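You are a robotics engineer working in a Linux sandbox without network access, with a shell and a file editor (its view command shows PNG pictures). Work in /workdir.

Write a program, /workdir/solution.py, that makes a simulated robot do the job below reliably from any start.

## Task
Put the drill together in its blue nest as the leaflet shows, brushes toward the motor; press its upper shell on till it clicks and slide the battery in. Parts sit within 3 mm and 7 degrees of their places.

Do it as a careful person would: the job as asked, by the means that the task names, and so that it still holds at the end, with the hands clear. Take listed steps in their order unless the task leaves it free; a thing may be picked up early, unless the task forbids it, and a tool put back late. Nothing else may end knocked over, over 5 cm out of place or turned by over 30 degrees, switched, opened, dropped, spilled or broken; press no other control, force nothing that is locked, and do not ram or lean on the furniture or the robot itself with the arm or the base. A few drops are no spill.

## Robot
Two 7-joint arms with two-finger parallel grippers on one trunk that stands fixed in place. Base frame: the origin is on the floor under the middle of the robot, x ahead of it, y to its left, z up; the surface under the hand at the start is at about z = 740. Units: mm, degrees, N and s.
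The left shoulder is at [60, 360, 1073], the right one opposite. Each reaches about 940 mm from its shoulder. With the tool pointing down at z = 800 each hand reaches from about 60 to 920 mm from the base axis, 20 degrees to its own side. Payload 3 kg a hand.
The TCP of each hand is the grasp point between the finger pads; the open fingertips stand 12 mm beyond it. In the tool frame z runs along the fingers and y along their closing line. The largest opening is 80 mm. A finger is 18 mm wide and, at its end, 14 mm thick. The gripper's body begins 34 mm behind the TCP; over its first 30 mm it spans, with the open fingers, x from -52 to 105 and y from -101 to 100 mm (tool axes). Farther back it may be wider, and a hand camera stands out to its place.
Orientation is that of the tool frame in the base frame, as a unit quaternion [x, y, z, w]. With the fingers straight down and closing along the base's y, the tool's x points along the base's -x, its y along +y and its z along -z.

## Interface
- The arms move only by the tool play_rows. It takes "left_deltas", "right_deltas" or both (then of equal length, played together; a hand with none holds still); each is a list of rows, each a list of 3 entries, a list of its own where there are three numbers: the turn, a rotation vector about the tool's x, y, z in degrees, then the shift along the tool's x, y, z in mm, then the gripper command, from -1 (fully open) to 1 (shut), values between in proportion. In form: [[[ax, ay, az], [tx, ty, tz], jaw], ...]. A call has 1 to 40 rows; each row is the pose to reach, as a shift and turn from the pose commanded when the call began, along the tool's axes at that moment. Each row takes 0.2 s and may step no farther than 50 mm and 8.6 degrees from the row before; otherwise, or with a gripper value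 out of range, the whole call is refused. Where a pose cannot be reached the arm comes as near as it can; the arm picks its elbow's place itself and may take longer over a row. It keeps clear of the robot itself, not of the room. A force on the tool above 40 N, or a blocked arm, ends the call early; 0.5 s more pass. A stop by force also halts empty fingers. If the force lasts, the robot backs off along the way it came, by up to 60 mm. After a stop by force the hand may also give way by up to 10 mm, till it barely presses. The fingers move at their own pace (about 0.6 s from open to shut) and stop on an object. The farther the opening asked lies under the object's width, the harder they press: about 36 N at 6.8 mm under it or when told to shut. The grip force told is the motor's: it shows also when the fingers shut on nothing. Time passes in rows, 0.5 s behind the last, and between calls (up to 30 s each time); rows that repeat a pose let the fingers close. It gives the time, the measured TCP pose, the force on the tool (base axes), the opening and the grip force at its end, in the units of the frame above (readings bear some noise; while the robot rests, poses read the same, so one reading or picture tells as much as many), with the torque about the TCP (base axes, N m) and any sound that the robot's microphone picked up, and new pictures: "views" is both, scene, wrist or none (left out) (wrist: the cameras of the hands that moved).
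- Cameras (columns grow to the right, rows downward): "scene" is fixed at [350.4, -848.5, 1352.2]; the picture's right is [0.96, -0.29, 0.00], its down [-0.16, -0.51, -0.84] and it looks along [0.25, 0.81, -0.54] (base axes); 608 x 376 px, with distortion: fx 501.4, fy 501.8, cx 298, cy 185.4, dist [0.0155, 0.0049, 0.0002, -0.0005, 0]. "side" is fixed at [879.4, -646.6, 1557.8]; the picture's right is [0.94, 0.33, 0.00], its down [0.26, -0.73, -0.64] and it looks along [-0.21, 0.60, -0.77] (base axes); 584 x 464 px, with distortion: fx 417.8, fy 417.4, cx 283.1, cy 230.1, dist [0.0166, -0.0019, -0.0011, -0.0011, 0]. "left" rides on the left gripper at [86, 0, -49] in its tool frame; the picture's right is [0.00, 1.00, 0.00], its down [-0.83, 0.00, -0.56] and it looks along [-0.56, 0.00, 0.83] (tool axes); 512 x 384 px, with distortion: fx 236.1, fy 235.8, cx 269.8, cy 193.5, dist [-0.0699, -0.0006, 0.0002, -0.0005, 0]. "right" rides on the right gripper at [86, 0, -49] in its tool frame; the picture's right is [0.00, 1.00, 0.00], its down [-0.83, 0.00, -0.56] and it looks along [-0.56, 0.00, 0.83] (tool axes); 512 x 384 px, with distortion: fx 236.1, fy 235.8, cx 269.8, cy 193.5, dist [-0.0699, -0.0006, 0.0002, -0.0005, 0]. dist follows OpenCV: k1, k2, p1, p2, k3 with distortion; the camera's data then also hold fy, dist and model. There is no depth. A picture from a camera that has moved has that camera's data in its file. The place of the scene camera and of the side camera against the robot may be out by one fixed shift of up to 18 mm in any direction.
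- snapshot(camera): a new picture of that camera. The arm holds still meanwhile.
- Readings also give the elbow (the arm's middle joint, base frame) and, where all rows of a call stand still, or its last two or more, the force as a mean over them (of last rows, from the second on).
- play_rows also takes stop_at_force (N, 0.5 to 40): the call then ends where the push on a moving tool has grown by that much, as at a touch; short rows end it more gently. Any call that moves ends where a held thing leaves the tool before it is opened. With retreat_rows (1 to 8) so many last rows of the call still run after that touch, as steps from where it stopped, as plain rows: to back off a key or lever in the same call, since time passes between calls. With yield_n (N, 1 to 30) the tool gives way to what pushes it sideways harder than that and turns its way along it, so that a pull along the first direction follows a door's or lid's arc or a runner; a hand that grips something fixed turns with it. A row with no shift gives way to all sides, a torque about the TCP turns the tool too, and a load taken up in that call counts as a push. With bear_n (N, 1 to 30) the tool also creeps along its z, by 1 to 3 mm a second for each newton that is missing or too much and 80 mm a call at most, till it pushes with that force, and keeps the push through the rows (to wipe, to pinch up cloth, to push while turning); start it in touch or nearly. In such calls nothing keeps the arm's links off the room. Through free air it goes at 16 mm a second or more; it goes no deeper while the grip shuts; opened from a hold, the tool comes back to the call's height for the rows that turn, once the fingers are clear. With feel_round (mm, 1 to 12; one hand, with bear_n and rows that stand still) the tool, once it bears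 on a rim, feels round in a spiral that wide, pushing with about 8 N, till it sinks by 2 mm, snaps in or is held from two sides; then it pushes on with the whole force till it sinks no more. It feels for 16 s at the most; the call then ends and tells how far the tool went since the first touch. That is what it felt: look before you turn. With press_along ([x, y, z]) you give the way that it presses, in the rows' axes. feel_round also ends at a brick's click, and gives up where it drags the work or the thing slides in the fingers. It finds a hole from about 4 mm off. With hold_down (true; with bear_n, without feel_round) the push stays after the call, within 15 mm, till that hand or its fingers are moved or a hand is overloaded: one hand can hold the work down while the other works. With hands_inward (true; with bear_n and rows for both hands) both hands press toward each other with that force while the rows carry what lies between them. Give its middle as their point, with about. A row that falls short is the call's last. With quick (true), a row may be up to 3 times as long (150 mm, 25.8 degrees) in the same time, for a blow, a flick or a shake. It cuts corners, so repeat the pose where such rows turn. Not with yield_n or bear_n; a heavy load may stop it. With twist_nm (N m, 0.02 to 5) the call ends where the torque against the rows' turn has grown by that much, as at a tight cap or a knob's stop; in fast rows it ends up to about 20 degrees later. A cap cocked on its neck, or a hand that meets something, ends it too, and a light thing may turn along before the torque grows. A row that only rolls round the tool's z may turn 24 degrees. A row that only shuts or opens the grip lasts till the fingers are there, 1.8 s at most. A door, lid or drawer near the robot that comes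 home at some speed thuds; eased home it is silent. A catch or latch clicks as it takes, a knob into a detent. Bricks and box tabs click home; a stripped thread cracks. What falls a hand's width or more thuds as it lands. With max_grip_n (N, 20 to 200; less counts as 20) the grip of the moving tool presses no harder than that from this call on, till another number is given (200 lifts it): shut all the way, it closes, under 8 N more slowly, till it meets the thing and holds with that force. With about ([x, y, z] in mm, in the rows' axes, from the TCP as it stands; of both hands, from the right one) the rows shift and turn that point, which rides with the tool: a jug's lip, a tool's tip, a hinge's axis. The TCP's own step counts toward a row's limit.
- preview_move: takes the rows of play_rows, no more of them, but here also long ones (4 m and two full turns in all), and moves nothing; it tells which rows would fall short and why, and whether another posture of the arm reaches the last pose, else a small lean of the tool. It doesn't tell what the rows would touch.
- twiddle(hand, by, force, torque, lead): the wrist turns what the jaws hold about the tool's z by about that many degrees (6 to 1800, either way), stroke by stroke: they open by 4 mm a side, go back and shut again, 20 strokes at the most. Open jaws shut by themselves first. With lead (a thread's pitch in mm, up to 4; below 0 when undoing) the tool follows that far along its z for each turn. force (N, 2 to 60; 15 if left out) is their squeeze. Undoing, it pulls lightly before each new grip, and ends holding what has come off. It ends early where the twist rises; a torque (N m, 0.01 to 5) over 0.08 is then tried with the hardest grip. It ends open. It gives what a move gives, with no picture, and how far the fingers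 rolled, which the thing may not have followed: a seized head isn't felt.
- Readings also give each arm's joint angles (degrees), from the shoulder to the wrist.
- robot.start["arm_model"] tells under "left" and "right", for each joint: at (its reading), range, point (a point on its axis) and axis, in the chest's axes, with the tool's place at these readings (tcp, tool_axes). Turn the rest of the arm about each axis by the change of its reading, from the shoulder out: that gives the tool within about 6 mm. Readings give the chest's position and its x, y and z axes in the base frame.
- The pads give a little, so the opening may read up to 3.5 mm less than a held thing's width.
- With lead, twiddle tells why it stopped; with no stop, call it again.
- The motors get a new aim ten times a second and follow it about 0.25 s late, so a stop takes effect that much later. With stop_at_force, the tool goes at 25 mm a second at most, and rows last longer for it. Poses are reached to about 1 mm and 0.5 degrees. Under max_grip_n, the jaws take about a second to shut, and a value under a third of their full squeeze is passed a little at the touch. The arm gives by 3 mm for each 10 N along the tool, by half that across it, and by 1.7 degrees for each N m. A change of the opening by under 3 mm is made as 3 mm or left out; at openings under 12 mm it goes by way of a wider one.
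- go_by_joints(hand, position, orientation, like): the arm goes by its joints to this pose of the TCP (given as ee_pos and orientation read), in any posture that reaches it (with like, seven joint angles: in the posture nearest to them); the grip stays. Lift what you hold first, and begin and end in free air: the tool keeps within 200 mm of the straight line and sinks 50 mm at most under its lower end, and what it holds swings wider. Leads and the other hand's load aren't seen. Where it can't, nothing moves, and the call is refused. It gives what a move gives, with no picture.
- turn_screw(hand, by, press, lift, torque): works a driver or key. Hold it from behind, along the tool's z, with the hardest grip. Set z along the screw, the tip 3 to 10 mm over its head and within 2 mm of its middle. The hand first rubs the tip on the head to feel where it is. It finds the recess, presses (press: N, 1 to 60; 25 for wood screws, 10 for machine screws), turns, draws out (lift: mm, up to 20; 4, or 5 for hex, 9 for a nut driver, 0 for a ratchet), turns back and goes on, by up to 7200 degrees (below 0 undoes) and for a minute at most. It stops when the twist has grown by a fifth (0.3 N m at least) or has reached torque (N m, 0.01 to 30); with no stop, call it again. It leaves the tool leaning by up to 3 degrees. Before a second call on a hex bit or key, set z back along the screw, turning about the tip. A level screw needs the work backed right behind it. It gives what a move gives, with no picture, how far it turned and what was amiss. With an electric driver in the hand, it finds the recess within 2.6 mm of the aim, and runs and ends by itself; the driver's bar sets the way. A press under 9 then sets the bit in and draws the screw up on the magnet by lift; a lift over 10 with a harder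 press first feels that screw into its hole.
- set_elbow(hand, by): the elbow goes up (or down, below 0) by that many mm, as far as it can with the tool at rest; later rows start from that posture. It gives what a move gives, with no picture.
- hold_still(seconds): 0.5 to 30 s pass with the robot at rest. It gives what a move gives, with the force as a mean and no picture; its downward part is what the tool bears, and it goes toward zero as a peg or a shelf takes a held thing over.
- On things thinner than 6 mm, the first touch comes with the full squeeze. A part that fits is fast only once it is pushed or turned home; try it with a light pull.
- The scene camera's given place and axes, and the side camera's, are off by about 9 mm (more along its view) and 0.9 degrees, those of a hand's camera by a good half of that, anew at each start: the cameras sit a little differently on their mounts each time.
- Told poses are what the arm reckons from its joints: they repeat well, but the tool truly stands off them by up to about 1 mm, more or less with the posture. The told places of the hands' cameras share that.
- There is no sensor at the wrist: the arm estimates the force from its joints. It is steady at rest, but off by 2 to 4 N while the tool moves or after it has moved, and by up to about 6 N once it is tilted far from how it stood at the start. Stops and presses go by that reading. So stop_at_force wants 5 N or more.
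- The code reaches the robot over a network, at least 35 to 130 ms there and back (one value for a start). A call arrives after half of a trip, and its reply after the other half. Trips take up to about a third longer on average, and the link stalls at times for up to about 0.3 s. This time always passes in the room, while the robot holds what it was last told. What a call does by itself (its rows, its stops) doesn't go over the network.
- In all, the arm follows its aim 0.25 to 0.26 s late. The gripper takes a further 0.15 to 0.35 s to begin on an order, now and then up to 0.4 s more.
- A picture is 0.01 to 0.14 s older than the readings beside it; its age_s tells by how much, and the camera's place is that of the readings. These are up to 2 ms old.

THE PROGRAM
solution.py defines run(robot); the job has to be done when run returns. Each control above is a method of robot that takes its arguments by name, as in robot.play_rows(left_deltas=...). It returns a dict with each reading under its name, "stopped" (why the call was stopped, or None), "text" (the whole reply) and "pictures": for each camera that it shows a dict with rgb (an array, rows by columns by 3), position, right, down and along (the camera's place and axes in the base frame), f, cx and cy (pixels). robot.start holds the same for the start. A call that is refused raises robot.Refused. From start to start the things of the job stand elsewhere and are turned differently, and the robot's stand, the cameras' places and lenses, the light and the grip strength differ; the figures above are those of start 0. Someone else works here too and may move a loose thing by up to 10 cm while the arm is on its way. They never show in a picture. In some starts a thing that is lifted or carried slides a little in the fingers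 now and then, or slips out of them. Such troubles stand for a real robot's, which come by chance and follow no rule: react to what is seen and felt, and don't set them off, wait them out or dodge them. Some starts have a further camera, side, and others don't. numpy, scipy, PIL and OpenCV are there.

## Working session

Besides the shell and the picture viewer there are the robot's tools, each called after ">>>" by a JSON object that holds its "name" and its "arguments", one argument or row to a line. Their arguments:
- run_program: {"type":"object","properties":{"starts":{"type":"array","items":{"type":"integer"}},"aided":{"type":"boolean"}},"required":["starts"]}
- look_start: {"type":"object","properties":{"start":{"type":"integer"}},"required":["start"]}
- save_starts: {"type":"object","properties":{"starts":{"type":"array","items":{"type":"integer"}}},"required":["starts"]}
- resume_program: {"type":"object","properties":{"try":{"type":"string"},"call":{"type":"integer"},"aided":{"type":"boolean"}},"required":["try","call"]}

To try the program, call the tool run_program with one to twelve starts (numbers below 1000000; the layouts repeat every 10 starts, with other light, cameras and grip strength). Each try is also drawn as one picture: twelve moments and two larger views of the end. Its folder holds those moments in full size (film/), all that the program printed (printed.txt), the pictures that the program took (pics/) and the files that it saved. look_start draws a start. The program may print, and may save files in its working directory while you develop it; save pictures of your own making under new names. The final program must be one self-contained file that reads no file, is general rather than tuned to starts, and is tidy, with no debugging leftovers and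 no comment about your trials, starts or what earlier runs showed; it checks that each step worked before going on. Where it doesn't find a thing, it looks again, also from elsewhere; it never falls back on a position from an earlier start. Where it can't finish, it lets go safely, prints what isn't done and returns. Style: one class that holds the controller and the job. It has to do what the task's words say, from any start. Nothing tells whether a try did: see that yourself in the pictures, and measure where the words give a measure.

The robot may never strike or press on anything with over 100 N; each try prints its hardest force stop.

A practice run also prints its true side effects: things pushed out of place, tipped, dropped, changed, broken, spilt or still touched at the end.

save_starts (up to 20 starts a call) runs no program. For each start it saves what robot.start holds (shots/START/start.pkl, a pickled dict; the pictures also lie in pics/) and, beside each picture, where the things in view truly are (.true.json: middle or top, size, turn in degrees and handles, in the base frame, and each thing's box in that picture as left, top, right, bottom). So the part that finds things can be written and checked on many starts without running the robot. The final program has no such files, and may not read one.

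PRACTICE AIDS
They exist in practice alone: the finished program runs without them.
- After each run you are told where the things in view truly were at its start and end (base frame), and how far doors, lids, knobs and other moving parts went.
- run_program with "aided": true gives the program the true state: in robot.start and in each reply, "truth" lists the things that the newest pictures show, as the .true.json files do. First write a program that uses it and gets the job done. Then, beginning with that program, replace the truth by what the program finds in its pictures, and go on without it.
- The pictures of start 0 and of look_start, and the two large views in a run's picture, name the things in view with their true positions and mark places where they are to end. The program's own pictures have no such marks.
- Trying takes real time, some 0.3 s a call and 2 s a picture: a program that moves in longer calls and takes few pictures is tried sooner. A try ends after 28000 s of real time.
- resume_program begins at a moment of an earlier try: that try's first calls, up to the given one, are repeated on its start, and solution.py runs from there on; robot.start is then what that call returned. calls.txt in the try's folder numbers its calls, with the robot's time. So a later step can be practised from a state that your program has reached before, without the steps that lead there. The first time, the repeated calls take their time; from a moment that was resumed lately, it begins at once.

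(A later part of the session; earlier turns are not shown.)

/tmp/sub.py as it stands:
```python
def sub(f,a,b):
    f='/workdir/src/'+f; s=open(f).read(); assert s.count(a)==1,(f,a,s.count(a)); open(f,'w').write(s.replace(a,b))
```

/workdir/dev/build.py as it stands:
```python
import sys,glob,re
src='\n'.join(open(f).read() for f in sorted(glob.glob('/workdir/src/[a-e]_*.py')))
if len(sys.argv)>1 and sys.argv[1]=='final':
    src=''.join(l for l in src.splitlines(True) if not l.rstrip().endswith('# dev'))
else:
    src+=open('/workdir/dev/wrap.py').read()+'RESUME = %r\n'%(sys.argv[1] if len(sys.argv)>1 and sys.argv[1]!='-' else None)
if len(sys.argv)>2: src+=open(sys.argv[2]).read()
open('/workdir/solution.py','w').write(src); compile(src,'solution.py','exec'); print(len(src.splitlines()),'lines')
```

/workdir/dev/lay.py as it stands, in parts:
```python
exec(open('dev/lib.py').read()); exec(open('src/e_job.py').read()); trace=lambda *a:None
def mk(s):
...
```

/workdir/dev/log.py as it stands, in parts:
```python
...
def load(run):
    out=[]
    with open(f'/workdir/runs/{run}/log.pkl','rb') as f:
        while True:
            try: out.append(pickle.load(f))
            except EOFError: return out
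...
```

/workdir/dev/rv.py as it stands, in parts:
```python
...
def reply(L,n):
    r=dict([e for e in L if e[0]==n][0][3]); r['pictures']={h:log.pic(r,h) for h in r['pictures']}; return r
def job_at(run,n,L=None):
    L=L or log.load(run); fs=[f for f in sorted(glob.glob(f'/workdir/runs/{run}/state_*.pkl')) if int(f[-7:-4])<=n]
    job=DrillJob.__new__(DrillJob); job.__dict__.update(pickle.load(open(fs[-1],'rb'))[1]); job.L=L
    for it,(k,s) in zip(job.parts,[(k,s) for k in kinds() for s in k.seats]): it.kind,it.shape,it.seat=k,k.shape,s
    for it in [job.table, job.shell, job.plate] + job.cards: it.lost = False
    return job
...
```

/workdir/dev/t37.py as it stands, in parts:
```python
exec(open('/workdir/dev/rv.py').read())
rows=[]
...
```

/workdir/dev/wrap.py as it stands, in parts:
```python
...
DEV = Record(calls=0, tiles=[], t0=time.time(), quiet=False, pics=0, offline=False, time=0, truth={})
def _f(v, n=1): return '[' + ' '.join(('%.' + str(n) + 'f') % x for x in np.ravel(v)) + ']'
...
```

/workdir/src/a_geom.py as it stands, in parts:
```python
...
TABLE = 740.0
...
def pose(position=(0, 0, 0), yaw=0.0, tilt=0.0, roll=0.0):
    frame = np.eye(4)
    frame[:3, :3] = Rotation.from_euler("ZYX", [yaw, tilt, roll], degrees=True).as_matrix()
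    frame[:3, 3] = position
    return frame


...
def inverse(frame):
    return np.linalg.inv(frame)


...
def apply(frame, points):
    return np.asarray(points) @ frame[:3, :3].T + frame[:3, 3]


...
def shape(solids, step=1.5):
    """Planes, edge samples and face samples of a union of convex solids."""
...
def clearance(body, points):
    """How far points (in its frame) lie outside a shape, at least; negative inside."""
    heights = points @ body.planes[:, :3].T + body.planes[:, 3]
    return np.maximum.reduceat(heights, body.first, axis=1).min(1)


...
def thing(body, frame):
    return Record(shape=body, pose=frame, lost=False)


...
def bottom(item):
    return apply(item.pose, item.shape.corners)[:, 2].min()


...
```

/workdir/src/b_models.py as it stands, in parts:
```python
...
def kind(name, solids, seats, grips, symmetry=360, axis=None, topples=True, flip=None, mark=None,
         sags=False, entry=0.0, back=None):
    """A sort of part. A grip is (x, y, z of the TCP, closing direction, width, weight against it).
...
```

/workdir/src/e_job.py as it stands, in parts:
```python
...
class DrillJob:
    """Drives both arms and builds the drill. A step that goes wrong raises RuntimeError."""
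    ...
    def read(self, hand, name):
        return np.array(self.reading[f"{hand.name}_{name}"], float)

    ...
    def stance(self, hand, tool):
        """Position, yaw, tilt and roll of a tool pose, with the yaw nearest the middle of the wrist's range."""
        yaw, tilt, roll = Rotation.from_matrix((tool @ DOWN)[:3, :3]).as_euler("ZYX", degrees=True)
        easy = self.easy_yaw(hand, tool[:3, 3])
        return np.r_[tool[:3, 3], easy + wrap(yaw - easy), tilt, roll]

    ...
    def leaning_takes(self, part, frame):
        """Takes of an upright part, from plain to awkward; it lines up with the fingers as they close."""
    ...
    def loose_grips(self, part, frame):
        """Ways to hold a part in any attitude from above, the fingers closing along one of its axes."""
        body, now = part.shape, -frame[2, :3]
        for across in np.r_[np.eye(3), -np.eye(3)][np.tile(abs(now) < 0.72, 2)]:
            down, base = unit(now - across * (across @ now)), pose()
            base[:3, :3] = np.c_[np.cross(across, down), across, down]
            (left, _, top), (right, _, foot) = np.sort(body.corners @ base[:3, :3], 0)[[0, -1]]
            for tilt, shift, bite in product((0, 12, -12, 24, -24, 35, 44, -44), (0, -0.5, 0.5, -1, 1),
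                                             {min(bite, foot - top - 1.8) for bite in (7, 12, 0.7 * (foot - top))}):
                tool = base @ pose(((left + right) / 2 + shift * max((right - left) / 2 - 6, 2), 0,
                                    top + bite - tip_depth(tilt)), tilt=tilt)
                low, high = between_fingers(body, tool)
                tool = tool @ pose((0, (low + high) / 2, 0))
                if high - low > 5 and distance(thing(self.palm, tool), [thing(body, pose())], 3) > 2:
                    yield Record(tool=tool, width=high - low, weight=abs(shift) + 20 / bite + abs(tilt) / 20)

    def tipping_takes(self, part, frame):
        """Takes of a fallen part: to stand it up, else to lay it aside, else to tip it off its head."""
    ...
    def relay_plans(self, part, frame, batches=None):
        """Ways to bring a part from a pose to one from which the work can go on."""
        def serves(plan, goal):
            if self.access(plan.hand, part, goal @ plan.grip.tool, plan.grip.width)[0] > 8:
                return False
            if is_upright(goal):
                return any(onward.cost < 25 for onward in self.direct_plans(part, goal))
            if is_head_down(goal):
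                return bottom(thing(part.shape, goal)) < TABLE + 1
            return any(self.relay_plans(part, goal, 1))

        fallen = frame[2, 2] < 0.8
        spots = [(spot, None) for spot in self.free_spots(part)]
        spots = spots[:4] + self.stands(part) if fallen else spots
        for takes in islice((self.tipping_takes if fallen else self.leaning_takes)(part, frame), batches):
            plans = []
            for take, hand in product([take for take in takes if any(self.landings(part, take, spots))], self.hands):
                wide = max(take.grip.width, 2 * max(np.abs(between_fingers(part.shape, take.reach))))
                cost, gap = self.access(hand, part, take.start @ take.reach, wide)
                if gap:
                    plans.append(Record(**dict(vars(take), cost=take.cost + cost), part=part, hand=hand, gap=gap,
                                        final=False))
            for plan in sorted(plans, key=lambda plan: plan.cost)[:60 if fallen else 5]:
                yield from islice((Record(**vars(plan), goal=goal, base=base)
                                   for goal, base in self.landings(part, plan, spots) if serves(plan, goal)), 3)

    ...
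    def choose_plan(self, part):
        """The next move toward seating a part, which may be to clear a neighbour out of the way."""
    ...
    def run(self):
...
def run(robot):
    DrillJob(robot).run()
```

```bash
cd /workdir && cat dev/rv.py && python3 - <<'E'
exec(open('/tmp/sub.py').read())
sub('e_job.py','''                                             {min(bite, foot - top - 1.8) for bite in (7, 12, 0.7 * (foot - top))}):''','''                                             {min(bite, depth - 1.8) for bite in (3.5, 7, 12, 0.7 * depth)}):''')
sub('e_job.py','''            for tilt, shift, bite in product((0, 12, -12, 24, -24, 35, 44, -44), (0, -0.5, 0.5, -1, 1),''','''            depth = foot - top
            for tilt, shift, bite in product((0, 12, -12, 24, -24, 35, 44, -44), (0, -0.5, 0.5, -1, 1),''')
sub('e_job.py','''        for takes in islice((self.tipping_takes if fallen else self.leaning_takes)(part, frame), batches):''','''        for takes in islice(chain(() if fallen else self.leaning_takes(part, frame), self.tipping_takes(part, frame)),
                            batches):''')
E
cat > dev/t38.py <<'E'
exec(open('/workdir/dev/rv.py').read()); trace=lambda *a:None
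L=log.load('038_start60')
import glob
n=sorted(int(f[-7:-4]) for f in glob.glob('runs/038_start60/state_*.pkl'))[2]
job=job_at('038_start60',n,L); job.reading=reply(L,0); job.in_reach=lambda p:True; p=job.parts[2]
print([q.home for q in job.parts])
p.pose=job.shell.pose@pose((28,0,9)); p.lost=False; t=time.time()
plan=job.choose_plan(p); print(p.kind.name,plan.part.kind.name,plan.hand.name,job.stance(plan.hand,plan.start@plan.reach).round(),job.stance(plan.hand,plan.goal@plan.grip.tool).round(),plan.goal[2,:3],plan.gap,plan.grip.width,plan.base and plan.base.kind.name,'%.0fs'%(time.time()-t),flush=True)
E
export OMP_NUM_THREADS=1 OPENBLAS_NUM_THREADS=1; python3 dev/t38.py
```

```text
# views of a logged run, with the state's calibration
import sys,pickle,glob,time; sys.path.insert(0,'/workdir/dev')
for f in sorted(glob.glob('/workdir/src/[a-e]_*.py')): exec(open(f).read())
exec(open('/workdir/dev/wrap.py').read())
import log
np.set_printoptions(suppress=True,linewidth=170,precision=2)
def sheet(ims,n,name='m'):
    ims=list(ims)+[ims[0]*0]*(-len(ims)%n); cv2.imwrite(f'/workdir/pics/{name}.png',np.vstack([np.hstack(ims[i:i+n]) for i in range(0,len(ims),n)]))
def reply(L,n):
    r=dict([e for e in L if e[0]==n][0][3]); r['pictures']={h:log.pic(r,h) for h in r['pictures']}; return r
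def job_at(run,n,L=None):
    L=L or log.load(run); fs=[f for f in sorted(glob.glob(f'/workdir/runs/{run}/state_*.pkl')) if int(f[-7:-4])<=n]
    job=DrillJob.__new__(DrillJob); job.__dict__.update(pickle.load(open(fs[-1],'rb'))[1]); job.L=L
    for it,(k,s) in zip(job.parts,[(k,s) for k in kinds() for s in k.seats]): it.kind,it.shape,it.seat=k,k.shape,s
    for it in [job.table, job.shell, job.plate] + job.cards: it.lost = False
    return job
def view_at(job,n):
    job.reading=reply(job.L,n); h=[h for h in job.hands if h.name in job.reading['pictures']][0]; return job.view(h)
def crop(v,c,half,its=(),scene=(),n=400,gain=1.0,text=''):
    d=unit(c-v.pose[:3,3]); r=unit(np.cross(v.pose[:3,1],d)); dn=np.cross(d,r); g=np.mgrid[-1:1:n*1j,-1:1:n*1j]*half
    im=cv2.remap(np.clip(v.image[:,:,::-1]*150*gain,0,255).astype(np.uint8),project(v,c+g[1][...,None]*r+g[0][...,None]*dn).astype(np.float32),None,cv2.INTER_CUBIC)
    for it in its:
        q=outline(it,v.pose[:3,3],list(its)+list(scene)+v.near).points-v.pose[:3,3]; q=q/(q@d)[:,None]*length(c-v.pose[:3,3])
        for a,b in zip(q@r,q@dn): cv2.circle(im,(int((a/half+1)*(n-1)*2),int((b/half+1)*(n-1)*2)),3,(0,255,0),-1,cv2.LINE_AA,2)
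    cv2.putText(im,str(text),(2,12),0,.45,(0,0,255),1); return im
[np.True_, np.True_, False, False, False, False, False, False, False, False, False, False, False, False, False]
dust filter dust filter right [ 699. -110.  786.   90.  -24.   -0.] [440.  62. 777.  90. -24.  -0.] [0. 0. 1.] 42.99999999999999 29.999999999999993 None 26s
```

```bash
cd /workdir && python3 - <<'E'
exec(open('/tmp/sub.py').read())
sub('e_job.py','max((right - left) / 2 - 6, 2)','max((right - left) / 2 - 6, 4.5)')
E
export OMP_NUM_THREADS=1 OPENBLAS_NUM_THREADS=1; python3 dev/t38.py
cat > dev/exp_shell.py <<'E'
def experiment(job):
    rng = np.random.default_rng(int(abs(job.read(job.hands[0], 'ee_pos')).sum() * 10))
    pick, play, state = DrillJob.pick, DrillJob.play, Record(armed=False, done=set())
    def my_pick(self, plan):
        pick(self, plan)
        state.armed = False
        if id(plan.part) not in state.done and plan.final:
            state.done.add(id(plan.part)); state.armed = rng.random() < PROB
    def my_play(self, hand, tools, look=False, **options):
        if not (state.armed and hand.load) or options: return play(self, hand, tools, look, **options)
        part = hand.load
        spots = np.array([[*apply(t @ part.hold, part.shape.middle)[:2], TABLE + 10] for t in tools])
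        high = np.array([bottom(thing(part.shape, t @ part.hold)) > TABLE + 45 for t in tools])
        over = np.flatnonzero((clearance(self.lid.shape, apply(inverse(self.shell.pose), spots)) < 3) & high)
        if not len(over) or len(tools) > 36: return play(self, hand, tools, look, **options)
        state.armed = False
        k = int(rng.choice(over))
        rows = self.rows(hand, tools[:k + 1] + [tools[k]] * 3); R = rows[hand.name + '_deltas']
        for r in R[k:]: r[2] = max(-1, 1 - (part.width + 9) / 40)
        print('#%d INJECT' % DEV.calls, part.kind.name, 'row', k, _f(apply(inverse(self.shell.pose) @ tools[k] @ part.hold, part.shape.middle), 0))
        self.robot.play_rows(views='none', **rows); hand.aim = tools[k]
        play(self, hand, [hand.aim] * 6)
        raise RuntimeError('the injected drop did not happen')
    DrillJob.pick, DrillJob.play = my_pick, my_play
    job.run()
PROB = 0.5
E
python3 dev/build.py - dev/exp_shell.py
```

```text
[np.True_, np.True_, False, False, False, False, False, False, False, False, False, False, False, False, False]
dust filter dust filter right [ 699. -107.  783.   90.    0.    0.] [440.  64. 774.  90.   0.   0.] [0. 0. 1.] 43.0 30.0 None 26s
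1962 lines
```

>>> {"name": "run_program", "arguments": {
  "starts": [80,81,82,83,84,85],
  "aided": true
}}

```text
start 80: the program ran to its end; ended at 2215 s after 656 calls; force stops 0; side effects: none; picture: runs/040_start80/film.png
truly, at the start (base frame, mm): gear unit with chuck middle [822.0, 246.0, 760.0], turned -173.0 degrees; drill motor middle [768.0, 60.0, 758.0], turned -46.0 degrees; brass brush holder middle [658.0, 156.0, 752.0], turned 26.0 degrees; brass brush holder middle [881.0, 162.0, 752.0], turned 150.0 degrees; dust filter middle [786.0, -42.0, 753.0], turned 67.0 degrees; red speed slide middle [469.0, 2.0, 751.0], turned -161.0 degrees; white work light middle [567.0, 199.0, 751.0], turned 72.0 degrees; yellow reversing lever middle [499.0, 133.0, 751.0], turned 116.0 degrees; belt clip middle [710.0, 128.0, 751.0], turned -167.0 degrees; trigger switch middle [501.0, 246.0, 756.0], turned 122.0 degrees; blue capacitor middle [615.0, 105.0, 755.0], turned -46.0 degrees; green control board middle [781.0, -105.0, 756.0], turned 65.0 degrees; grey terminal block middle [629.0, -236.0, 755.0], turned 25.0 degrees; drill battery middle [404.0, -141.0, 764.0], turned -146.0 degrees; upper drill shell middle [702.0, -358.0, 752.0], turned -6.0 degrees; lower drill shell middle [637.0, -84.0, 758.0], turned -90.0 degrees
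truly, at the end (base frame, mm): gear unit with chuck middle [699.0, -6.0, 770.0], turned -90.0 degrees; drill motor middle [700.0, -105.0, 770.0], turned -90.0 degrees; brass brush holder middle [686.0, -125.0, 770.0], turned -90.0 degrees; brass brush holder middle [714.0, -125.0, 770.0], turned 90.0 degrees; dust filter middle [700.0, -146.0, 770.0], turned 90.0 degrees; red speed slide middle [727.0, -43.0, 770.0], turned -90.0 degrees; white work light middle [672.0, -33.0, 770.0], turned 90.0 degrees; yellow reversing lever middle [658.0, -67.0, 769.0], turned 10.0 degrees; belt clip middle [581.0, -136.0, 770.0], turned -170.0 degrees; trigger switch middle [501.0, 246.0, 756.0], turned 122.0 degrees; blue capacitor middle [644.0, -100.0, 764.0], turned -130.0 degrees; green control board middle [604.0, -105.0, 770.0], turned -80.0 degrees; grey terminal block middle [591.0, -107.0, 769.0], turned 100.0 degrees; drill battery middle [404.0, -141.0, 764.0], turned -146.0 degrees; upper drill shell middle [702.0, -358.0, 752.0], turned -6.0 degrees
Setback: the capacitor is not where it was.
Setback: the fingers did not close on the capacitor.
Setback: the fingers did not close on the capacitor.
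Setback: the fingers did not close on the capacitor.
Setback: the fingers did not close on the capacitor.
Setback: the capacitor is not where it was.
Setback: the capacitor is not where it was.
Not done: the capacitor is not in its place; the trigger switch is not in its place; the upper shell is not in its place; the battery is not in its place.
cpu 695 real 2405 robot 2215 calls 656

start 81: the program ran to its end; ended at 1299 s after 502 calls; force stops 0; side effects: none; picture: runs/040_start81/film.png
truly, at the start (base frame, mm): gear unit with chuck middle [812.0, 172.0, 760.0], turned 37.0 degrees; drill motor middle [854.0, -46.0, 758.0], turned -84.0 degrees; brass brush holder middle [658.0, 97.0, 752.0], turned 88.0 degrees; brass brush holder middle [714.0, 54.0, 752.0], turned 149.0 degrees; dust filter middle [419.0, 7.0, 753.0], turned 9.0 degrees; red speed slide middle [522.0, 23.0, 751.0], turned -19.0 degrees; white work light middle [833.0, -127.0, 751.0], turned 156.0 degrees; yellow reversing lever middle [423.0, -46.0, 751.0], turned 20.0 degrees; belt clip middle [458.0, -222.0, 751.0], turned -54.0 degrees; trigger switch middle [615.0, 121.0, 756.0], turned -88.0 degrees; blue capacitor middle [724.0, 109.0, 755.0], turned 88.0 degrees; green control board middle [833.0, 87.0, 756.0], turned 57.0 degrees; grey terminal block middle [767.0, 79.0, 755.0], turned 39.0 degrees; drill battery middle [558.0, -303.0, 764.0], turned 57.0 degrees; upper drill shell middle [762.0, -393.0, 752.0], turned 96.0 degrees; lower drill shell middle [687.0, -134.0, 758.0], turned -90.0 degrees
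truly, at the end (base frame, mm): gear unit with chuck middle [749.0, -59.0, 770.0], turned -89.0 degrees; drill motor middle [749.0, -155.0, 770.0], turned -89.0 degrees; brass brush holder middle [735.0, -175.0, 770.0], turned -90.0 degrees; brass brush holder middle [764.0, -175.0, 770.0], turned 91.0 degrees; dust filter middle [750.0, -196.0, 770.0], turned -90.0 degrees; red speed slide middle [777.0, -93.0, 770.0], turned -89.0 degrees; white work light middle [722.0, -83.0, 770.0], turned 90.0 degrees; yellow reversing lever middle [707.0, -117.0, 769.0], turned 10.0 degrees; belt clip middle [630.0, -186.0, 770.0], turned -170.0 degrees; trigger switch middle [689.0, -136.0, 770.0], turned -79.0 degrees; blue capacitor middle [669.0, -152.0, 769.0], turned -90.0 degrees; green control board middle [654.0, -155.0, 770.0], turned -79.0 degrees; grey terminal block middle [641.0, -157.0, 769.0], turned 100.0 degrees; drill battery middle [600.0, -165.0, 770.0], turned -80.0 degrees; upper drill shell middle [687.0, -134.0, 782.0], turned -90.0 degrees
Setback: the dust filter slipped out of the fingers.
Setback: the motor slipped out of the fingers.
Setback: the gear unit slipped out of the fingers.
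Setback: the terminal block slipped out of the fingers.
Setback: the capacitor slipped out of the fingers.
Setback: the battery slipped out of the fingers.
The drill is together.
cpu 399 real 1572 robot 1299 calls 502

start 82: the program ran to its end; ended at 3486 s after 988 calls; force stops 0; side effects: none; picture: runs/040_start82/film.png
truly, at the start (base frame, mm): gear unit with chuck middle [565.0, 191.0, 760.0], turned 149.0 degrees; drill motor middle [480.0, -23.0, 758.0], turned 17.0 degrees; brass brush holder middle [638.0, 280.0, 752.0], turned -54.0 degrees; brass brush holder middle [718.0, 105.0, 752.0], turned 50.0 degrees; dust filter middle [777.0, 169.0, 753.0], turned 45.0 degrees; red speed slide middle [806.0, -93.0, 751.0], turned -48.0 degrees; white work light middle [780.0, -1.0, 751.0], turned -107.0 degrees; yellow reversing lever middle [680.0, 212.0, 751.0], turned -156.0 degrees; belt clip middle [556.0, 100.0, 751.0], turned -138.0 degrees; trigger switch middle [446.0, 122.0, 756.0], turned 61.0 degrees; blue capacitor middle [765.0, 219.0, 755.0], turned 126.0 degrees; green control board middle [491.0, -86.0, 756.0], turned 148.0 degrees; grey terminal block middle [705.0, -197.0, 755.0], turned 171.0 degrees; drill battery middle [474.0, -305.0, 764.0], turned 10.0 degrees; upper drill shell middle [683.0, -328.0, 752.0], turned 8.0 degrees; lower drill shell middle [637.0, -84.0, 758.0], turned -90.0 degrees
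truly, at the end (base frame, mm): gear unit with chuck middle [565.0, 191.0, 760.0], turned 149.0 degrees; drill motor middle [693.0, -62.0, 780.0], turned -27.0 degrees; brass brush holder middle [714.0, -125.0, 770.0], turned 90.0 degrees; brass brush holder middle [685.0, -125.0, 770.0], turned -90.0 degrees; dust filter middle [700.0, -146.0, 770.0], turned 90.0 degrees; red speed slide middle [727.0, -43.0, 770.0], turned -90.0 degrees; white work light middle [672.0, -33.0, 770.0], turned 91.0 degrees; yellow reversing lever middle [658.0, -67.0, 769.0], turned 10.0 degrees; belt clip middle [581.0, -135.0, 770.0], turned -170.0 degrees; trigger switch middle [446.0, 122.0, 756.0], turned 61.0 degrees; blue capacitor middle [765.0, 219.0, 755.0], turned 126.0 degrees; green control board middle [491.0, -86.0, 756.0], turned 148.0 degrees; grey terminal block middle [705.0, -197.0, 755.0], turned 171.0 degrees; drill battery middle [474.0, -305.0, 764.0], turned 10.0 degrees; upper drill shell middle [683.0, -328.0, 752.0], turned 8.0 degrees
Setback: there is no way to take the motor.
Setback: the fingers did not close on the motor.
Setback: the fingers did not close on the motor.
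Setback: the fingers did not close on the motor.
Setback: the fingers did not close on the motor.
Setback: there is no way to take the motor.
Setback: there is no way to take the motor.
Not done: the motor is not in its place; the gear unit is not in its place; the terminal block is not in its place; the control board is not in its place; the capacitor is not in its place; the trigger switch is not in its place; the upper shell is not in its place; the battery is not in its place.
cpu 1277 real 3488 robot 3486 calls 988

start 83: the program ran to its end; ended at 851 s after 156 calls; force stops 0; side effects: none; picture: runs/040_start83/film.png
truly, at the start (base frame, mm): gear unit with chuck middle [793.0, 241.0, 760.0], turned -132.0 degrees; drill motor middle [785.0, -132.0, 758.0], turned 15.0 degrees; brass brush holder middle [480.0, 196.0, 752.0], turned 159.0 degrees; brass brush holder middle [652.0, 131.0, 752.0], turned 172.0 degrees; dust filter middle [438.0, 167.0, 753.0], turned -87.0 degrees; red speed slide middle [545.0, 139.0, 751.0], turned 122.0 degrees; white work light middle [771.0, 48.0, 751.0], turned 94.0 degrees; yellow reversing lever middle [695.0, 78.0, 751.0], turned 140.0 degrees; belt clip middle [544.0, 214.0, 751.0], turned 51.0 degrees; trigger switch middle [480.0, -241.0, 756.0], turned 100.0 degrees; blue capacitor middle [589.0, 151.0, 755.0], turned 108.0 degrees; green control board middle [582.0, -313.0, 756.0], turned -62.0 degrees; grey terminal block middle [804.0, 56.0, 755.0], turned 131.0 degrees; drill battery middle [480.0, 38.0, 764.0], turned -100.0 degrees; upper drill shell middle [739.0, -327.0, 752.0], turned -8.0 degrees; lower drill shell middle [637.0, -84.0, 758.0], turned -90.0 degrees
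truly, at the end (base frame, mm): gear unit with chuck middle [793.0, 241.0, 760.0], turned -132.0 degrees; drill motor middle [440.0, -60.0, 758.0], turned 15.0 degrees; brass brush holder middle [684.0, -124.0, 770.0], turned -90.0 degrees; brass brush holder middle [713.0, -125.0, 770.0], turned 90.0 degrees; dust filter middle [702.0, -91.0, 758.0], turned 37.0 degrees; red speed slide middle [545.0, 139.0, 751.0], turned 122.0 degrees; white work light middle [771.0, 48.0, 751.0], turned 94.0 degrees; yellow reversing lever middle [695.0, 78.0, 751.0], turned 140.0 degrees; belt clip middle [544.0, 214.0, 751.0], turned 51.0 degrees; trigger switch middle [480.0, -241.0, 756.0], turned 100.0 degrees; blue capacitor middle [589.0, 151.0, 755.0], turned 108.0 degrees; green control board middle [582.0, -313.0, 756.0], turned -62.0 degrees; grey terminal block middle [804.0, 56.0, 755.0], turned 131.0 degrees; drill battery middle [480.0, 38.0, 764.0], turned -100.0 degrees; upper drill shell middle [739.0, -327.0, 752.0], turned -8.0 degrees
Setback: there is no way to take the dust filter.
Setback: there is no way to take the dust filter.
Setback: there is no way to take the dust filter.
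Setback: there is no way to take the dust filter.
Setback: there is no way to take the dust filter.
Setback: there is no way to take the dust filter.
Setback: there is no way to take the dust filter.
Not done: the dust filter is not in its place; the reversing lever is not in its place; the work light is not in its place; the speed slide is not in its place; the belt clip is not in its place; the motor is not in its place; the gear unit is not in its place; the terminal block is not in its place; the control board is not in its place; the capacitor is not in its place; the trigger switch is not in its place; the upper shell is not in its place; the battery is not in its place.
cpu 1349 real 2830 robot 851 calls 156

start 84: the program ran to its end; ended at 2315 s after 773 calls; force stops 0; side effects: none; picture: runs/040_start84/film.png
truly, at the start (base frame, mm): gear unit with chuck middle [778.0, 174.0, 760.0], turned -89.0 degrees; drill motor middle [765.0, 14.0, 758.0], turned 86.0 degrees; brass brush holder middle [555.0, 17.0, 752.0], turned 4.0 degrees; brass brush holder middle [440.0, 90.0, 752.0], turned 134.0 degrees; dust filter middle [626.0, 126.0, 753.0], turned 6.0 degrees; red speed slide middle [790.0, -82.0, 751.0], turned 178.0 degrees; white work light middle [576.0, 63.0, 751.0], turned -180.0 degrees; yellow reversing lever middle [624.0, 56.0, 751.0], turned -1.0 degrees; belt clip middle [685.0, 196.0, 751.0], turned 74.0 degrees; trigger switch middle [572.0, 193.0, 756.0], turned 85.0 degrees; blue capacitor middle [733.0, 115.0, 755.0], turned 112.0 degrees; green control board middle [852.0, -379.0, 756.0], turned 35.0 degrees; grey terminal block middle [487.0, -370.0, 755.0], turned -63.0 degrees; drill battery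 middle [469.0, -120.0, 764.0], turned 79.0 degrees; upper drill shell middle [661.0, -374.0, 752.0], turned -109.0 degrees; lower drill shell middle [637.0, -134.0, 758.0], turned -90.0 degrees
truly, at the end (base frame, mm): gear unit with chuck middle [700.0, -59.0, 770.0], turned -90.0 degrees; drill motor middle [700.0, -157.0, 770.0], turned -91.0 degrees; brass brush holder middle [714.0, -176.0, 770.0], turned 90.0 degrees; brass brush holder middle [685.0, -176.0, 770.0], turned -91.0 degrees; dust filter middle [700.0, -198.0, 770.0], turned 90.0 degrees; red speed slide middle [728.0, -94.0, 770.0], turned -90.0 degrees; white work light middle [673.0, -84.0, 770.0], turned 90.0 degrees; yellow reversing lever middle [658.0, -118.0, 769.0], turned 10.0 degrees; belt clip middle [581.0, -185.0, 770.0], turned -170.0 degrees; trigger switch middle [640.0, -137.0, 770.0], turned -80.0 degrees; blue capacitor middle [619.0, -152.0, 769.0], turned 48.0 degrees; green control board middle [604.0, -155.0, 770.0], turned 100.0 degrees; grey terminal block middle [592.0, -157.0, 769.0], turned 99.0 degrees; drill battery middle [549.0, -164.0, 770.0], turned -80.0 degrees; upper drill shell middle [638.0, -134.0, 782.0], turned -90.0 degrees
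Setback: the fingers did not close on the belt clip.
Setback: the gear unit slipped out of the fingers.
Setback: the terminal block slipped out of the fingers.
Setback: the control board slipped out of the fingers.
Setback: the capacitor slipped out of the fingers.
Setback: the trigger switch slipped out of the fingers.
Setback: the injected drop did not happen.
The drill is together.
cpu 774 real 2696 robot 2315 calls 773

start 85: the program ran to its end; ended at 1079 s after 214 calls; force stops 0; side effects: none; picture: runs/040_start85/film.png
truly, at the start (base frame, mm): gear unit with chuck middle [720.0, 275.0, 760.0], turned -168.0 degrees; drill motor middle [760.0, 34.0, 758.0], turned -89.0 degrees; brass brush holder middle [707.0, 179.0, 752.0], turned -102.0 degrees; brass brush holder middle [701.0, 98.0, 752.0], turned -178.0 degrees; dust filter middle [571.0, 213.0, 753.0], turned -161.0 degrees; red speed slide middle [544.0, -202.0, 751.0], turned 93.0 degrees; white work light middle [898.0, 254.0, 751.0], turned 55.0 degrees; yellow reversing lever middle [399.0, 13.0, 751.0], turned 134.0 degrees; belt clip middle [655.0, 147.0, 751.0], turned 70.0 degrees; trigger switch middle [577.0, 84.0, 756.0], turned 96.0 degrees; blue capacitor middle [801.0, -68.0, 755.0], turned 169.0 degrees; green control board middle [784.0, 144.0, 756.0], turned -60.0 degrees; grey terminal block middle [757.0, -164.0, 755.0], turned -157.0 degrees; drill battery middle [390.0, -173.0, 764.0], turned 147.0 degrees; upper drill shell middle [633.0, -373.0, 752.0], turned 0.0 degrees; lower drill shell middle [637.0, -84.0, 758.0], turned -90.0 degrees
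truly, at the end (base frame, mm): gear unit with chuck middle [720.0, 275.0, 760.0], turned -168.0 degrees; drill motor middle [760.0, 34.0, 758.0], turned -89.0 degrees; brass brush holder middle [685.0, -124.0, 770.0], turned -90.0 degrees; brass brush holder middle [713.0, -125.0, 770.0], turned 89.0 degrees; dust filter middle [699.0, -93.0, 758.0], turned 89.0 degrees; red speed slide middle [544.0, -202.0, 751.0], turned 93.0 degrees; white work light middle [898.0, 254.0, 751.0], turned 55.0 degrees; yellow reversing lever middle [399.0, 13.0, 751.0], turned 134.0 degrees; belt clip middle [655.0, 147.0, 751.0], turned 70.0 degrees; trigger switch middle [577.0, 84.0, 756.0], turned 96.0 degrees; blue capacitor middle [801.0, -68.0, 755.0], turned 169.0 degrees; green control board middle [784.0, 144.0, 756.0], turned -60.0 degrees; grey terminal block middle [440.0, -39.0, 755.0], turned -157.0 degrees; drill battery middle [390.0, -173.0, 764.0], turned 147.0 degrees; upper drill shell middle [633.0, -373.0, 752.0], turned 0.0 degrees
Setback: there is no way to take the dust filter.
Setback: there is no way to take the dust filter.
Setback: there is no way to take the dust filter.
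Setback: there is no way to take the dust filter.
Setback: there is no way to take the dust filter.
Setback: there is no way to take the dust filter.
Setback: there is no way to take the dust filter.
Not done: the dust filter is not in its place; the reversing lever is not in its place; the work light is not in its place; the speed slide is not in its place; the belt clip is not in its place; the motor is not in its place; the gear unit is not in its place; the terminal block is not in its place; the control board is not in its place; the capacitor is not in its place; the trigger switch is not in its place; the upper shell is not in its place; the battery is not in its place.
cpu 1141 real 2657 robot 1079 calls 214
```

```bash
cd /workdir && for r in runs/040_*; do echo "== $r"; grep -E "INJECT|Setback|EXAMINED|PLAN" $r/trace.txt | awk '/INJECT/{c=0} {if (c<9) print; c++}' | grep -A8 INJECT | grep -vE "^--|slipped" | cut -c1-190 | sed 's/cpu [0-9]*//' | awk '/INJECT/{n=$3} $0 ~ n'; done | head -150
```

```text
== runs/040_start80
#96 INJECT brush holder row 2 [41 14 78]
#114 EXAMINED brush holder [784 -150 753] up [0.00 0.00 1.00] yaw 89 score 0.69 truth [([685.0, -124.0, 770.0], -90.0, 0), ([784.0, -150.0, 752.0], 87.0, 0)] 
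#115 PLAN brush holder right cost 2 at [785 -150 767 -1 0 0] w 12 25    t 313
#168 INJECT reversing lever row 2 [-16 -42 79]
#186 EXAMINED reversing lever [594 76 747] up [1.00 -0.00 -0.00] yaw 85 score 0.64 truth [([594.0, 76.0, 747.0], 93.0, 90)] 
#189 PLAN reversing lever left cost 28 at [590 79 765 -34 -24 -0] w 16 25 battery to [413 -125 802 11 66 0]  t 542
Setback: the fingers did not close on the reversing lever.
#201 EXAMINED reversing lever [594 77 748] up [1.00 0.00 0.00] yaw -35 score 0.71 truth [([594.0, 76.0, 747.0], 93.0, 90)] 
#204 PLAN reversing lever right cost 27 at [590 79 762 -33 -24 0] w 16 22 upper shell to [721 -284 779 102 66 -0]  t 605
#222 EXAMINED reversing lever [723 -297 776] up [0.01 -0.03 1.00] yaw 101 score 0.63 truth [([723.0, -297.0, 775.0], 102.0, 0)] 
#223 PLAN reversing lever right cost 6 at [723 -297 789 101 -1 -2] w 16 29    t 664
#285 INJECT belt clip row 3 [50 -119 79]
#293 EXAMINED belt clip [575 -164 752] up [0.00 -1.00 0.00] yaw 115 score 0.46 truth [([575.0, -164.0, 752.0], 116.0, 90)] 
#296 PLAN belt clip right cost 5 at [575 -164 762 115 0 0] w 21 34  to [440 0 755 115 0 0]  t 874
#310 EXAMINED belt clip [441 1 746] up [-0.00 -1.00 0.00] yaw 115 score 0.32 truth [([441.0, 1.0, 746.0], 115.0, 90)] 
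#311 PLAN belt clip right cost 15 at [435 9 757 25 -12 -0] w 20 33 battery to [389 -114 801 70 78 0]  t 916
#328 EXAMINED belt clip [395 -128 799] up [-0.00 -0.00 1.00] yaw 160 score 0.33 truth [([395.0, -128.0, 798.0], 160.0, 0)] 
#331 PLAN belt clip left cost 1 at [386 -125 812 -200 0 -0] w 12 25    t 1010
#413 INJECT control board row 30 [38 -145 81]
#419 EXAMINED control board [528 -111 751] up [-0.00 -1.00 0.00] yaw 38 score 0.67 truth [([528.0, -111.0, 750.0], -143.0, 90)] 
#420 PLAN control board right cost 9 at [522 -116 761 38 0 0] w 32 45  to [434 -4 754 38 -0 -0]  t 1207
#434 EXAMINED control board [439 1 745] up [-0.00 -1.00 0.00] yaw 38 score 0.76 truth [([440.0, 1.0, 744.0], -142.0, 90)] 
#437 PLAN control board left cost 16 at [439 1 756 -52 -12 -0] w 26 39 battery to [404 -121 804 38 78 -0]  t 1301
#456 EXAMINED control board [394 -130 805] up [0.00 -0.00 1.00] yaw 128 score 0.61 truth [([394.0, -130.0, 804.0], -52.0, 0)] 
#459 PLAN control board left cost 1 at [397 -128 819 -142 0 -0] w 26 39    t 1381
#484 INJECT capacitor row 14 [8 -22 79]
#490 EXAMINED capacitor [643 -103 755] up [1.00 -0.01 0.00] yaw -145 score 0.11 truth [([644.0, -101.0, 764.0], -114.0, 72)] 
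#502 EXAMINED capacitor [643 -101 765] up [0.95 0.00 0.31] yaw 151 score 0.62 truth [([644.0, -101.0, 764.0], -114.0, 72)] 
#503 PLAN capacitor right cost 20 at [643 -101 784 152 0 0] w 9 22 battery to [380 -119 809 152 72 0]  t 1501
Setback: the fingers did not close on the capacitor.
#515 EXAMINED capacitor [643 -101 765] up [0.95 -0.00 0.31] yaw 151 score 0.64 truth [([644.0, -101.0, 764.0], -118.0, 72)] 
#516 PLAN capacitor right cost 21 at [643 -101 785 151 -12 -0] w 6 19 upper shell to [719 -280 785 106 60 0]  t 1557
Setback: the fingers did not close on the capacitor.
== runs/040_start81
#85 INJECT dust filter row 19 [-19 -30 78]
#91 EXAMINED dust filter [719 -116 784] up [-0.00 -0.00 1.00] yaw -80 score 0.79 truth [([719.0, -116.0, 783.0], -80.0, 0)] 
#92 PLAN dust filter right cost 1 at [719 -116 798 100 -0 0] w 30 43    t 242
#212 INJECT motor row 18 [-39 -0 84]
#218 EXAMINED motor [751 -101 771] up [-0.05 -0.00 1.00] yaw -89 score 0.63 truth [([751.0, -101.0, 770.0], -90.0, 3)] 
#219 PLAN motor right cost 10 at [751 -101 773 181 -0 -3] w 68 77  to [480 0 761 181 0 0]  t 508
#230 PLAN motor right cost 10 at [480 10 767 91 0 0] w 36 49    t 554
#254 INJECT gear unit row 21 [-56 0 90]
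#260 EXAMINED gear unit [806 172 761] up [-0.00 -0.00 1.00] yaw 42 score 0.41 truth [([806.0, 173.0, 761.0], 41.0, 4)] 
#261 PLAN gear unit left cost 32 at [781 150 764 42 0 -0] w 37 50    t 626
#281 INJECT terminal block row 18 [26 -104 80]
#287 EXAMINED terminal block [696 -26 762] up [0.00 0.00 1.00] yaw 167 score 0.62 truth [([696.0, -25.0, 761.0], -14.0, 0)] 
#290 PLAN terminal block right cost 0 at [696 -26 777 -13 0 -0] w 9 22    t 736
#349 INJECT capacitor row 30 [18 -81 79]
#357 EXAMINED capacitor [668 -152 769] up [0.01 0.00 1.00] yaw -102 score 0.59 truth [([668.0, -152.0, 769.0], -90.0, 0)] 
#418 INJECT battery row 19 [28 -151 91]
#424 EXAMINED battery [560 -164 771] up [-1.00 0.00 -0.00] yaw 14 score -0.02 truth [([534.0, -157.0, 777.0], -111.0, 96)] 
#438 EXAMINED battery [534 -157 775] up [-0.04 0.99 -0.10] yaw -111 score 0.69 truth [([534.0, -157.0, 777.0], -111.0, 96)] 
#439 PLAN battery right cost 14 at [526 -155 812 -23 -44 4] w 34 47  to [515 -15 768 -23 52 0]  t 1117
#456 EXAMINED battery [480 -1 764] up [0.00 0.00 1.00] yaw -113 score 0.75 truth [([480.0, -1.0, 764.0], -113.0, 0)] 
#457 PLAN battery right cost 0 at [466 5 772 -23 -0 -0] w 50 63    t 1186
== runs/040_start82
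#79 INJECT brush holder row 1 [41 -16 78]
#85 EXAMINED brush holder [682 -124 794] up [0.00 -0.00 1.00] yaw 90 score 0.41 truth [([684.0, -125.0, 770.0], -90.0, 0)] 
#86 PLAN brush holder right cost 1 at [683 -124 808 0 -0 0] w 12 25    t 238
#123 INJECT dust filter row 17 [-9 -15 78]
#129 EXAMINED dust filter [688 -77 768] up [-0.04 -0.18 0.98] yaw -99 score 0.65 truth [([688.0, -77.0, 767.0], 82.0, 11)] 
#130 PLAN dust filter right cost 4 at [691 -78 784 171 -10 -3] w 7 20  to [420 40 770 171 0 0]  t 363
#144 EXAMINED dust filter [421 41 753] up [-0.00 0.00 1.00] yaw -99 score 0.57 truth [([421.0, 41.0, 753.0], 81.0, 0)] 
#147 PLAN dust filter right cost 1 at [421 41 767 81 -0 -0] w 30 43    t 447
#171 INJECT reversing lever row 26 [-26 18 79]
#177 EXAMINED reversing lever [694 -37 757] up [-0.96 0.01 -0.28] yaw -123 score 0.65 truth [([694.0, -36.0, 756.0], -120.0, 106)] 
#180 PLAN reversing lever right cost 14 at [698 -37 776 60 12 1] w 7 20  to [441 35 767 60 -4 0]  t 564
Setback: the fingers did not close on the reversing lever.
#190 EXAMINED reversing lever [690 -44 757] up [-0.97 0.01 -0.23] yaw -117 score 0.65 truth [([690.0, -43.0, 756.0], -115.0, 106)] 
#191 PLAN reversing lever right cost 18 at [695 -42 771 165 34 16] w 21 34  to [444 38 762 156 36 -0]  t 593
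Setback: the fingers met something on the way to the reversing lever.
#195 PLAN reversing lever right cost 17 at [695 -43 772 -20 -23 -14] w 21 34  to [444 38 762 -26 -26 -0]  t 631
#311 INJECT work light row 24 [-65 30 79]
#317 EXAMINED work light [750 -55 750] up [-0.00 0.00 -1.00] yaw 82 score -0.01 truth [([827.0, -22.0, 750.0], 122.0, 106)] 
#357 EXAMINED work light [647 -519 739] up [0.44 0.23 -0.87] yaw 68 score 0.10 truth [([827.0, -22.0, 750.0], 122.0, 106)] 
#361 EXAMINED work light [760 -532 750] up [0.44 0.80 -0.41] yaw 74 score 0.14 truth [([827.0, -22.0, 750.0], 122.0, 106)] 
Setback: the work light is not to be found.
#365 EXAMINED work light [750 -5 750] up [1.00 0.00 0.00] yaw 11 score 0.00 truth [([827.0, -22.0, 750.0], 122.0, 106)] 
#377 EXAMINED work light [827 -22 751] up [-0.97 -0.02 -0.24] yaw 127 score 0.27 truth [([827.0, -22.0, 750.0], 122.0, 106)] 
#378 PLAN work light right cost 16 at [826 -25 764 202 34 -3] w 21 37  to [438 39 763 212 36 -0]  t 1309
#526 INJECT speed slide row 2 [-41 28 79]
#532 EXAMINED speed slide [703 -16 757] up [1.00 0.00 -0.00] yaw 41 score -0.13 truth [([828.0, -45.0, 745.0], 54.0, 90)] 
#544 EXAMINED speed slide [828 -45 745] up [0.00 -1.00 -0.00] yaw 54 score 0.59 truth [([828.0, -45.0, 745.0], 54.0, 90)] 
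#547 PLAN speed slide left cost 28 at [825 -42 762 -194 33 12] w 17 37  to [436 43 762 -216 35 0]  t 1908
Setback: the fingers did not close on the speed slide.
#557 EXAMINED speed slide [819 -71 746] up [0.00 -1.00 -0.00] yaw 57 score 0.69 truth [([820.0, -70.0, 745.0], 57.0, 90)] 
#560 PLAN speed slide right cost 15 at [816 -68 757 147 24 -0] w 23 36  to [436 42 758 147 24 0]  t 1965
#575 EXAMINED speed slide [440 39 745] up [0.00 -1.00 0.00] yaw 57 score 0.77 truth [([440.0, 39.0, 745.0], 57.0, 90)] 
#622 INJECT belt clip row 13 [4 -69 79]
#628 EXAMINED belt clip [631 -90 773] up [0.13 -0.02 0.99] yaw -166 score 0.24 truth [([632.0, -89.0, 774.0], -165.0, 0)] 
#642 EXAMINED belt clip [450 -13 746] up [0.00 1.00 -0.00] yaw -81 score 0.01 truth [([632.0, -89.0, 774.0], -165.0, 0)] 
#676 EXAMINED belt clip [780 -529 746] up [0.00 1.00 -0.00] yaw 128 score 0.24 truth [([632.0, -89.0, 774.0], -165.0, 0)] 
#680 EXAMINED belt clip [668 -510 746] up [0.00 1.00 0.00] yaw -33 score 0.16 truth [([632.0, -89.0, 774.0], -165.0, 0)] 
#683 PLAN belt clip left cost 0 at [623 -92 787 -166 -8 -1] w 12 25  to [410 38 763 -166 0 0]  t 2420
#699 EXAMINED belt clip [421 43 751] up [-0.00 0.00 1.00] yaw -168 score 0.37 truth [([422.0, 43.0, 751.0], -167.0, 0)] 
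#702 PLAN belt clip right cost 0 at [411 41 764 12 -0 -0] w 12 25    t 2479
#722 INJECT motor row 15 [-37 -26 84]
#728 EXAMINED motor [680 -59 770] up [-0.79 -0.00 0.61] yaw 169 score 0.10 truth [([693.0, -62.0, 780.0], -27.0, 29)] 
#768 EXAMINED motor [774 -535 735] up [-0.94 0.00 0.34] yaw 60 score 0.42 truth [([693.0, -62.0, 780.0], -27.0, 29)] 
#769 PLAN motor right cost 40 at [768 -545 778 -120 -24 -0] w 35 48  to [397 -11 761 195 46 0]  t 2674
Setback: the fingers did not close on the motor.
#780 EXAMINED motor [774 -534 736] up [-0.92 0.00 0.40] yaw 58 score 0.45 truth [([693.0, -62.0, 780.0], -27.0, 29)] 
Setback: there is no way to take the motor.
#784 EXAMINED motor [773 -534 736] up [-0.91 -0.00 0.42] yaw 68 score 0.46 truth [([693.0, -62.0, 780.0], -27.0, 29)] 
== runs/040_start83
#93 INJECT dust filter row 21 [2 -0 78]
#99 EXAMINED dust filter [701 -91 759] up [0.96 -0.15 0.24] yaw -146 score 0.80 truth [([702.0, -91.0, 758.0], 37.0, 75)] 
Setback: there is no way to take the dust filter.
#114 EXAMINED dust filter [701 -91 759] up [-0.95 0.18 0.24] yaw 39 score 0.84 truth [([702.0, -91.0, 758.0], 37.0, 75)] 
Setback: there is no way to take the dust filter.
#118 EXAMINED dust filter [701 -91 759] up [0.95 -0.19 0.24] yaw -140 score 0.82 truth [([702.0, -91.0, 758.0], 37.0, 75)] 
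Setback: there is no way to take the dust filter.
== runs/040_start84
#94 INJECT dust filter row 17 [2 0 78]
#100 EXAMINED dust filter [682 -143 765] up [-0.00 1.00 0.00] yaw 92 score 0.62 truth [([682.0, -142.0, 764.0], 91.0, 90)] 
#101 PLAN dust filter right cost 16 at [685 -143 782 182 -24 0] w 7 20 upper shell to [659 -373 781 92 66 -0]  t 252
Setback: the dust filter is not where it was.
#111 EXAMINED dust filter [682 -142 764] up [0.00 1.00 -0.00] yaw 90 score 0.48 truth [([682.0, -142.0, 764.0], 91.0, 90)] 
#112 PLAN dust filter right cost 15 at [682 -142 785 180 -12 -0] w 7 20 battery to [471 -109 801 135 78 0]  t 316
#130 EXAMINED dust filter [487 -124 801] up [0.00 0.00 1.00] yaw -130 score 0.69 truth [([487.0, -124.0, 801.0], 50.0, 180)] 
#131 PLAN dust filter right cost 1 at [487 -124 815 50 0 -0] w 30 43    t 389
#175 INJECT work light row 3 [-51 -28 79]
#193 EXAMINED work light [645 -16 752] up [0.00 -1.00 0.00] yaw -153 score 0.72 truth [([646.0, -15.0, 751.0], -153.0, 90)] 
#194 PLAN work light right cost 15 at [646 -18 763 117 -12 0] w 21 34 battery to [480 -114 801 117 78 0]  t 554
#213 EXAMINED work light [486 -125 799] up [-0.00 -0.00 1.00] yaw -153 score 0.58 truth [([485.0, -124.0, 798.0], -152.0, 0)] 
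#216 PLAN work light left cost 2 at [485 -124 812 27 -0 0] w 11 24    t 657
#265 INJECT belt clip row 23 [40 -60 80]
#273 EXAMINED belt clip [640 -150 759] up [-0.00 0.00 -1.00] yaw -5 score 0.24 truth [([641.0, -155.0, 767.0], 178.0, 100)] 
#285 EXAMINED belt clip [640 -156 768] up [0.22 0.97 -0.11] yaw 180 score 0.45 truth [([641.0, -155.0, 767.0], 178.0, 100)] 
#286 PLAN belt clip right cost 16 at [633 -154 787 -0 12 -6] w 20 33  to [429 -1 763 1 -1 -0]  t 829
Setback: the fingers did not close on the belt clip.
#295 EXAMINED belt clip [654 -149 761] up [0.00 1.00 -0.02] yaw 175 score 0.55 truth [([654.0, -148.0, 760.0], 175.0, 90)] 
#296 PLAN belt clip right cost 13 at [654 -151 775 104 23 8] w 40 59  to [440 -3 759 85 23 0]  t 885
#310 EXAMINED belt clip [438 -1 746] up [-0.00 1.00 0.00] yaw 172 score 0.38 truth [([438.0, 0.0, 746.0], 172.0, 90)] 
#422 INJECT gear unit row 18 [-16 -0 90]
#430 EXAMINED gear unit [701 -110 797] up [0.48 0.00 0.88] yaw -88 score 0.38 truth [([701.0, -109.0, 797.0], -88.0, 29)] 
#433 PLAN gear unit left cost 4 at [701 -100 796 -88 -17 0] w 40 53  to [440 109 765 -88 12 0]  t 1335
#449 EXAMINED gear unit [440 98 761] up [0.00 -0.00 1.00] yaw -88 score 0.44 truth [([440.0, 98.0, 761.0], -88.0, 1)] 
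#452 PLAN gear unit right cost 0 at [440 107 764 92 0 0] w 40 53    t 1393
#480 INJECT terminal block row 1 [3 -112 80]
#486 EXAMINED terminal block [588 -127 745] up [0.97 0.02 -0.25] yaw 17 score -0.07 truth [([551.0, -54.0, 750.0], -90.0, 90)] 
#498 EXAMINED terminal block [551 -54 751] up [-0.00 1.00 -0.00] yaw 90 score 0.51 truth [([551.0, -54.0, 750.0], -90.0, 90)] 
#501 PLAN terminal block right cost 18 at [547 -54 763 180 -12 0] w 26 39 battery to [485 -112 799 90 78 -0]  t 1535
#520 EXAMINED terminal block [484 -126 803] up [-0.00 0.00 1.00] yaw 1 score 0.44 truth [([484.0, -126.0, 803.0], -180.0, 0)] 
#521 PLAN terminal block right cost 0 at [484 -126 818 181 -0 -0] w 9 22    t 1586
#559 INJECT control board row 17 [-14 -50 80]
#565 EXAMINED control board [637 -86 751] up [-0.00 -1.00 -0.00] yaw -14 score 0.72 truth [([637.0, -85.0, 750.0], 167.0, 90)] 
#566 PLAN control board right cost 17 at [637 -86 762 -14 -12 -0] w 32 41  to [440 0 756 -14 -12 -0]  t 1694
#582 EXAMINED control board [440 -1 744] up [0.00 1.00 0.00] yaw 167 score 0.77 truth [([439.0, -1.0, 744.0], 167.0, 90)] 
```

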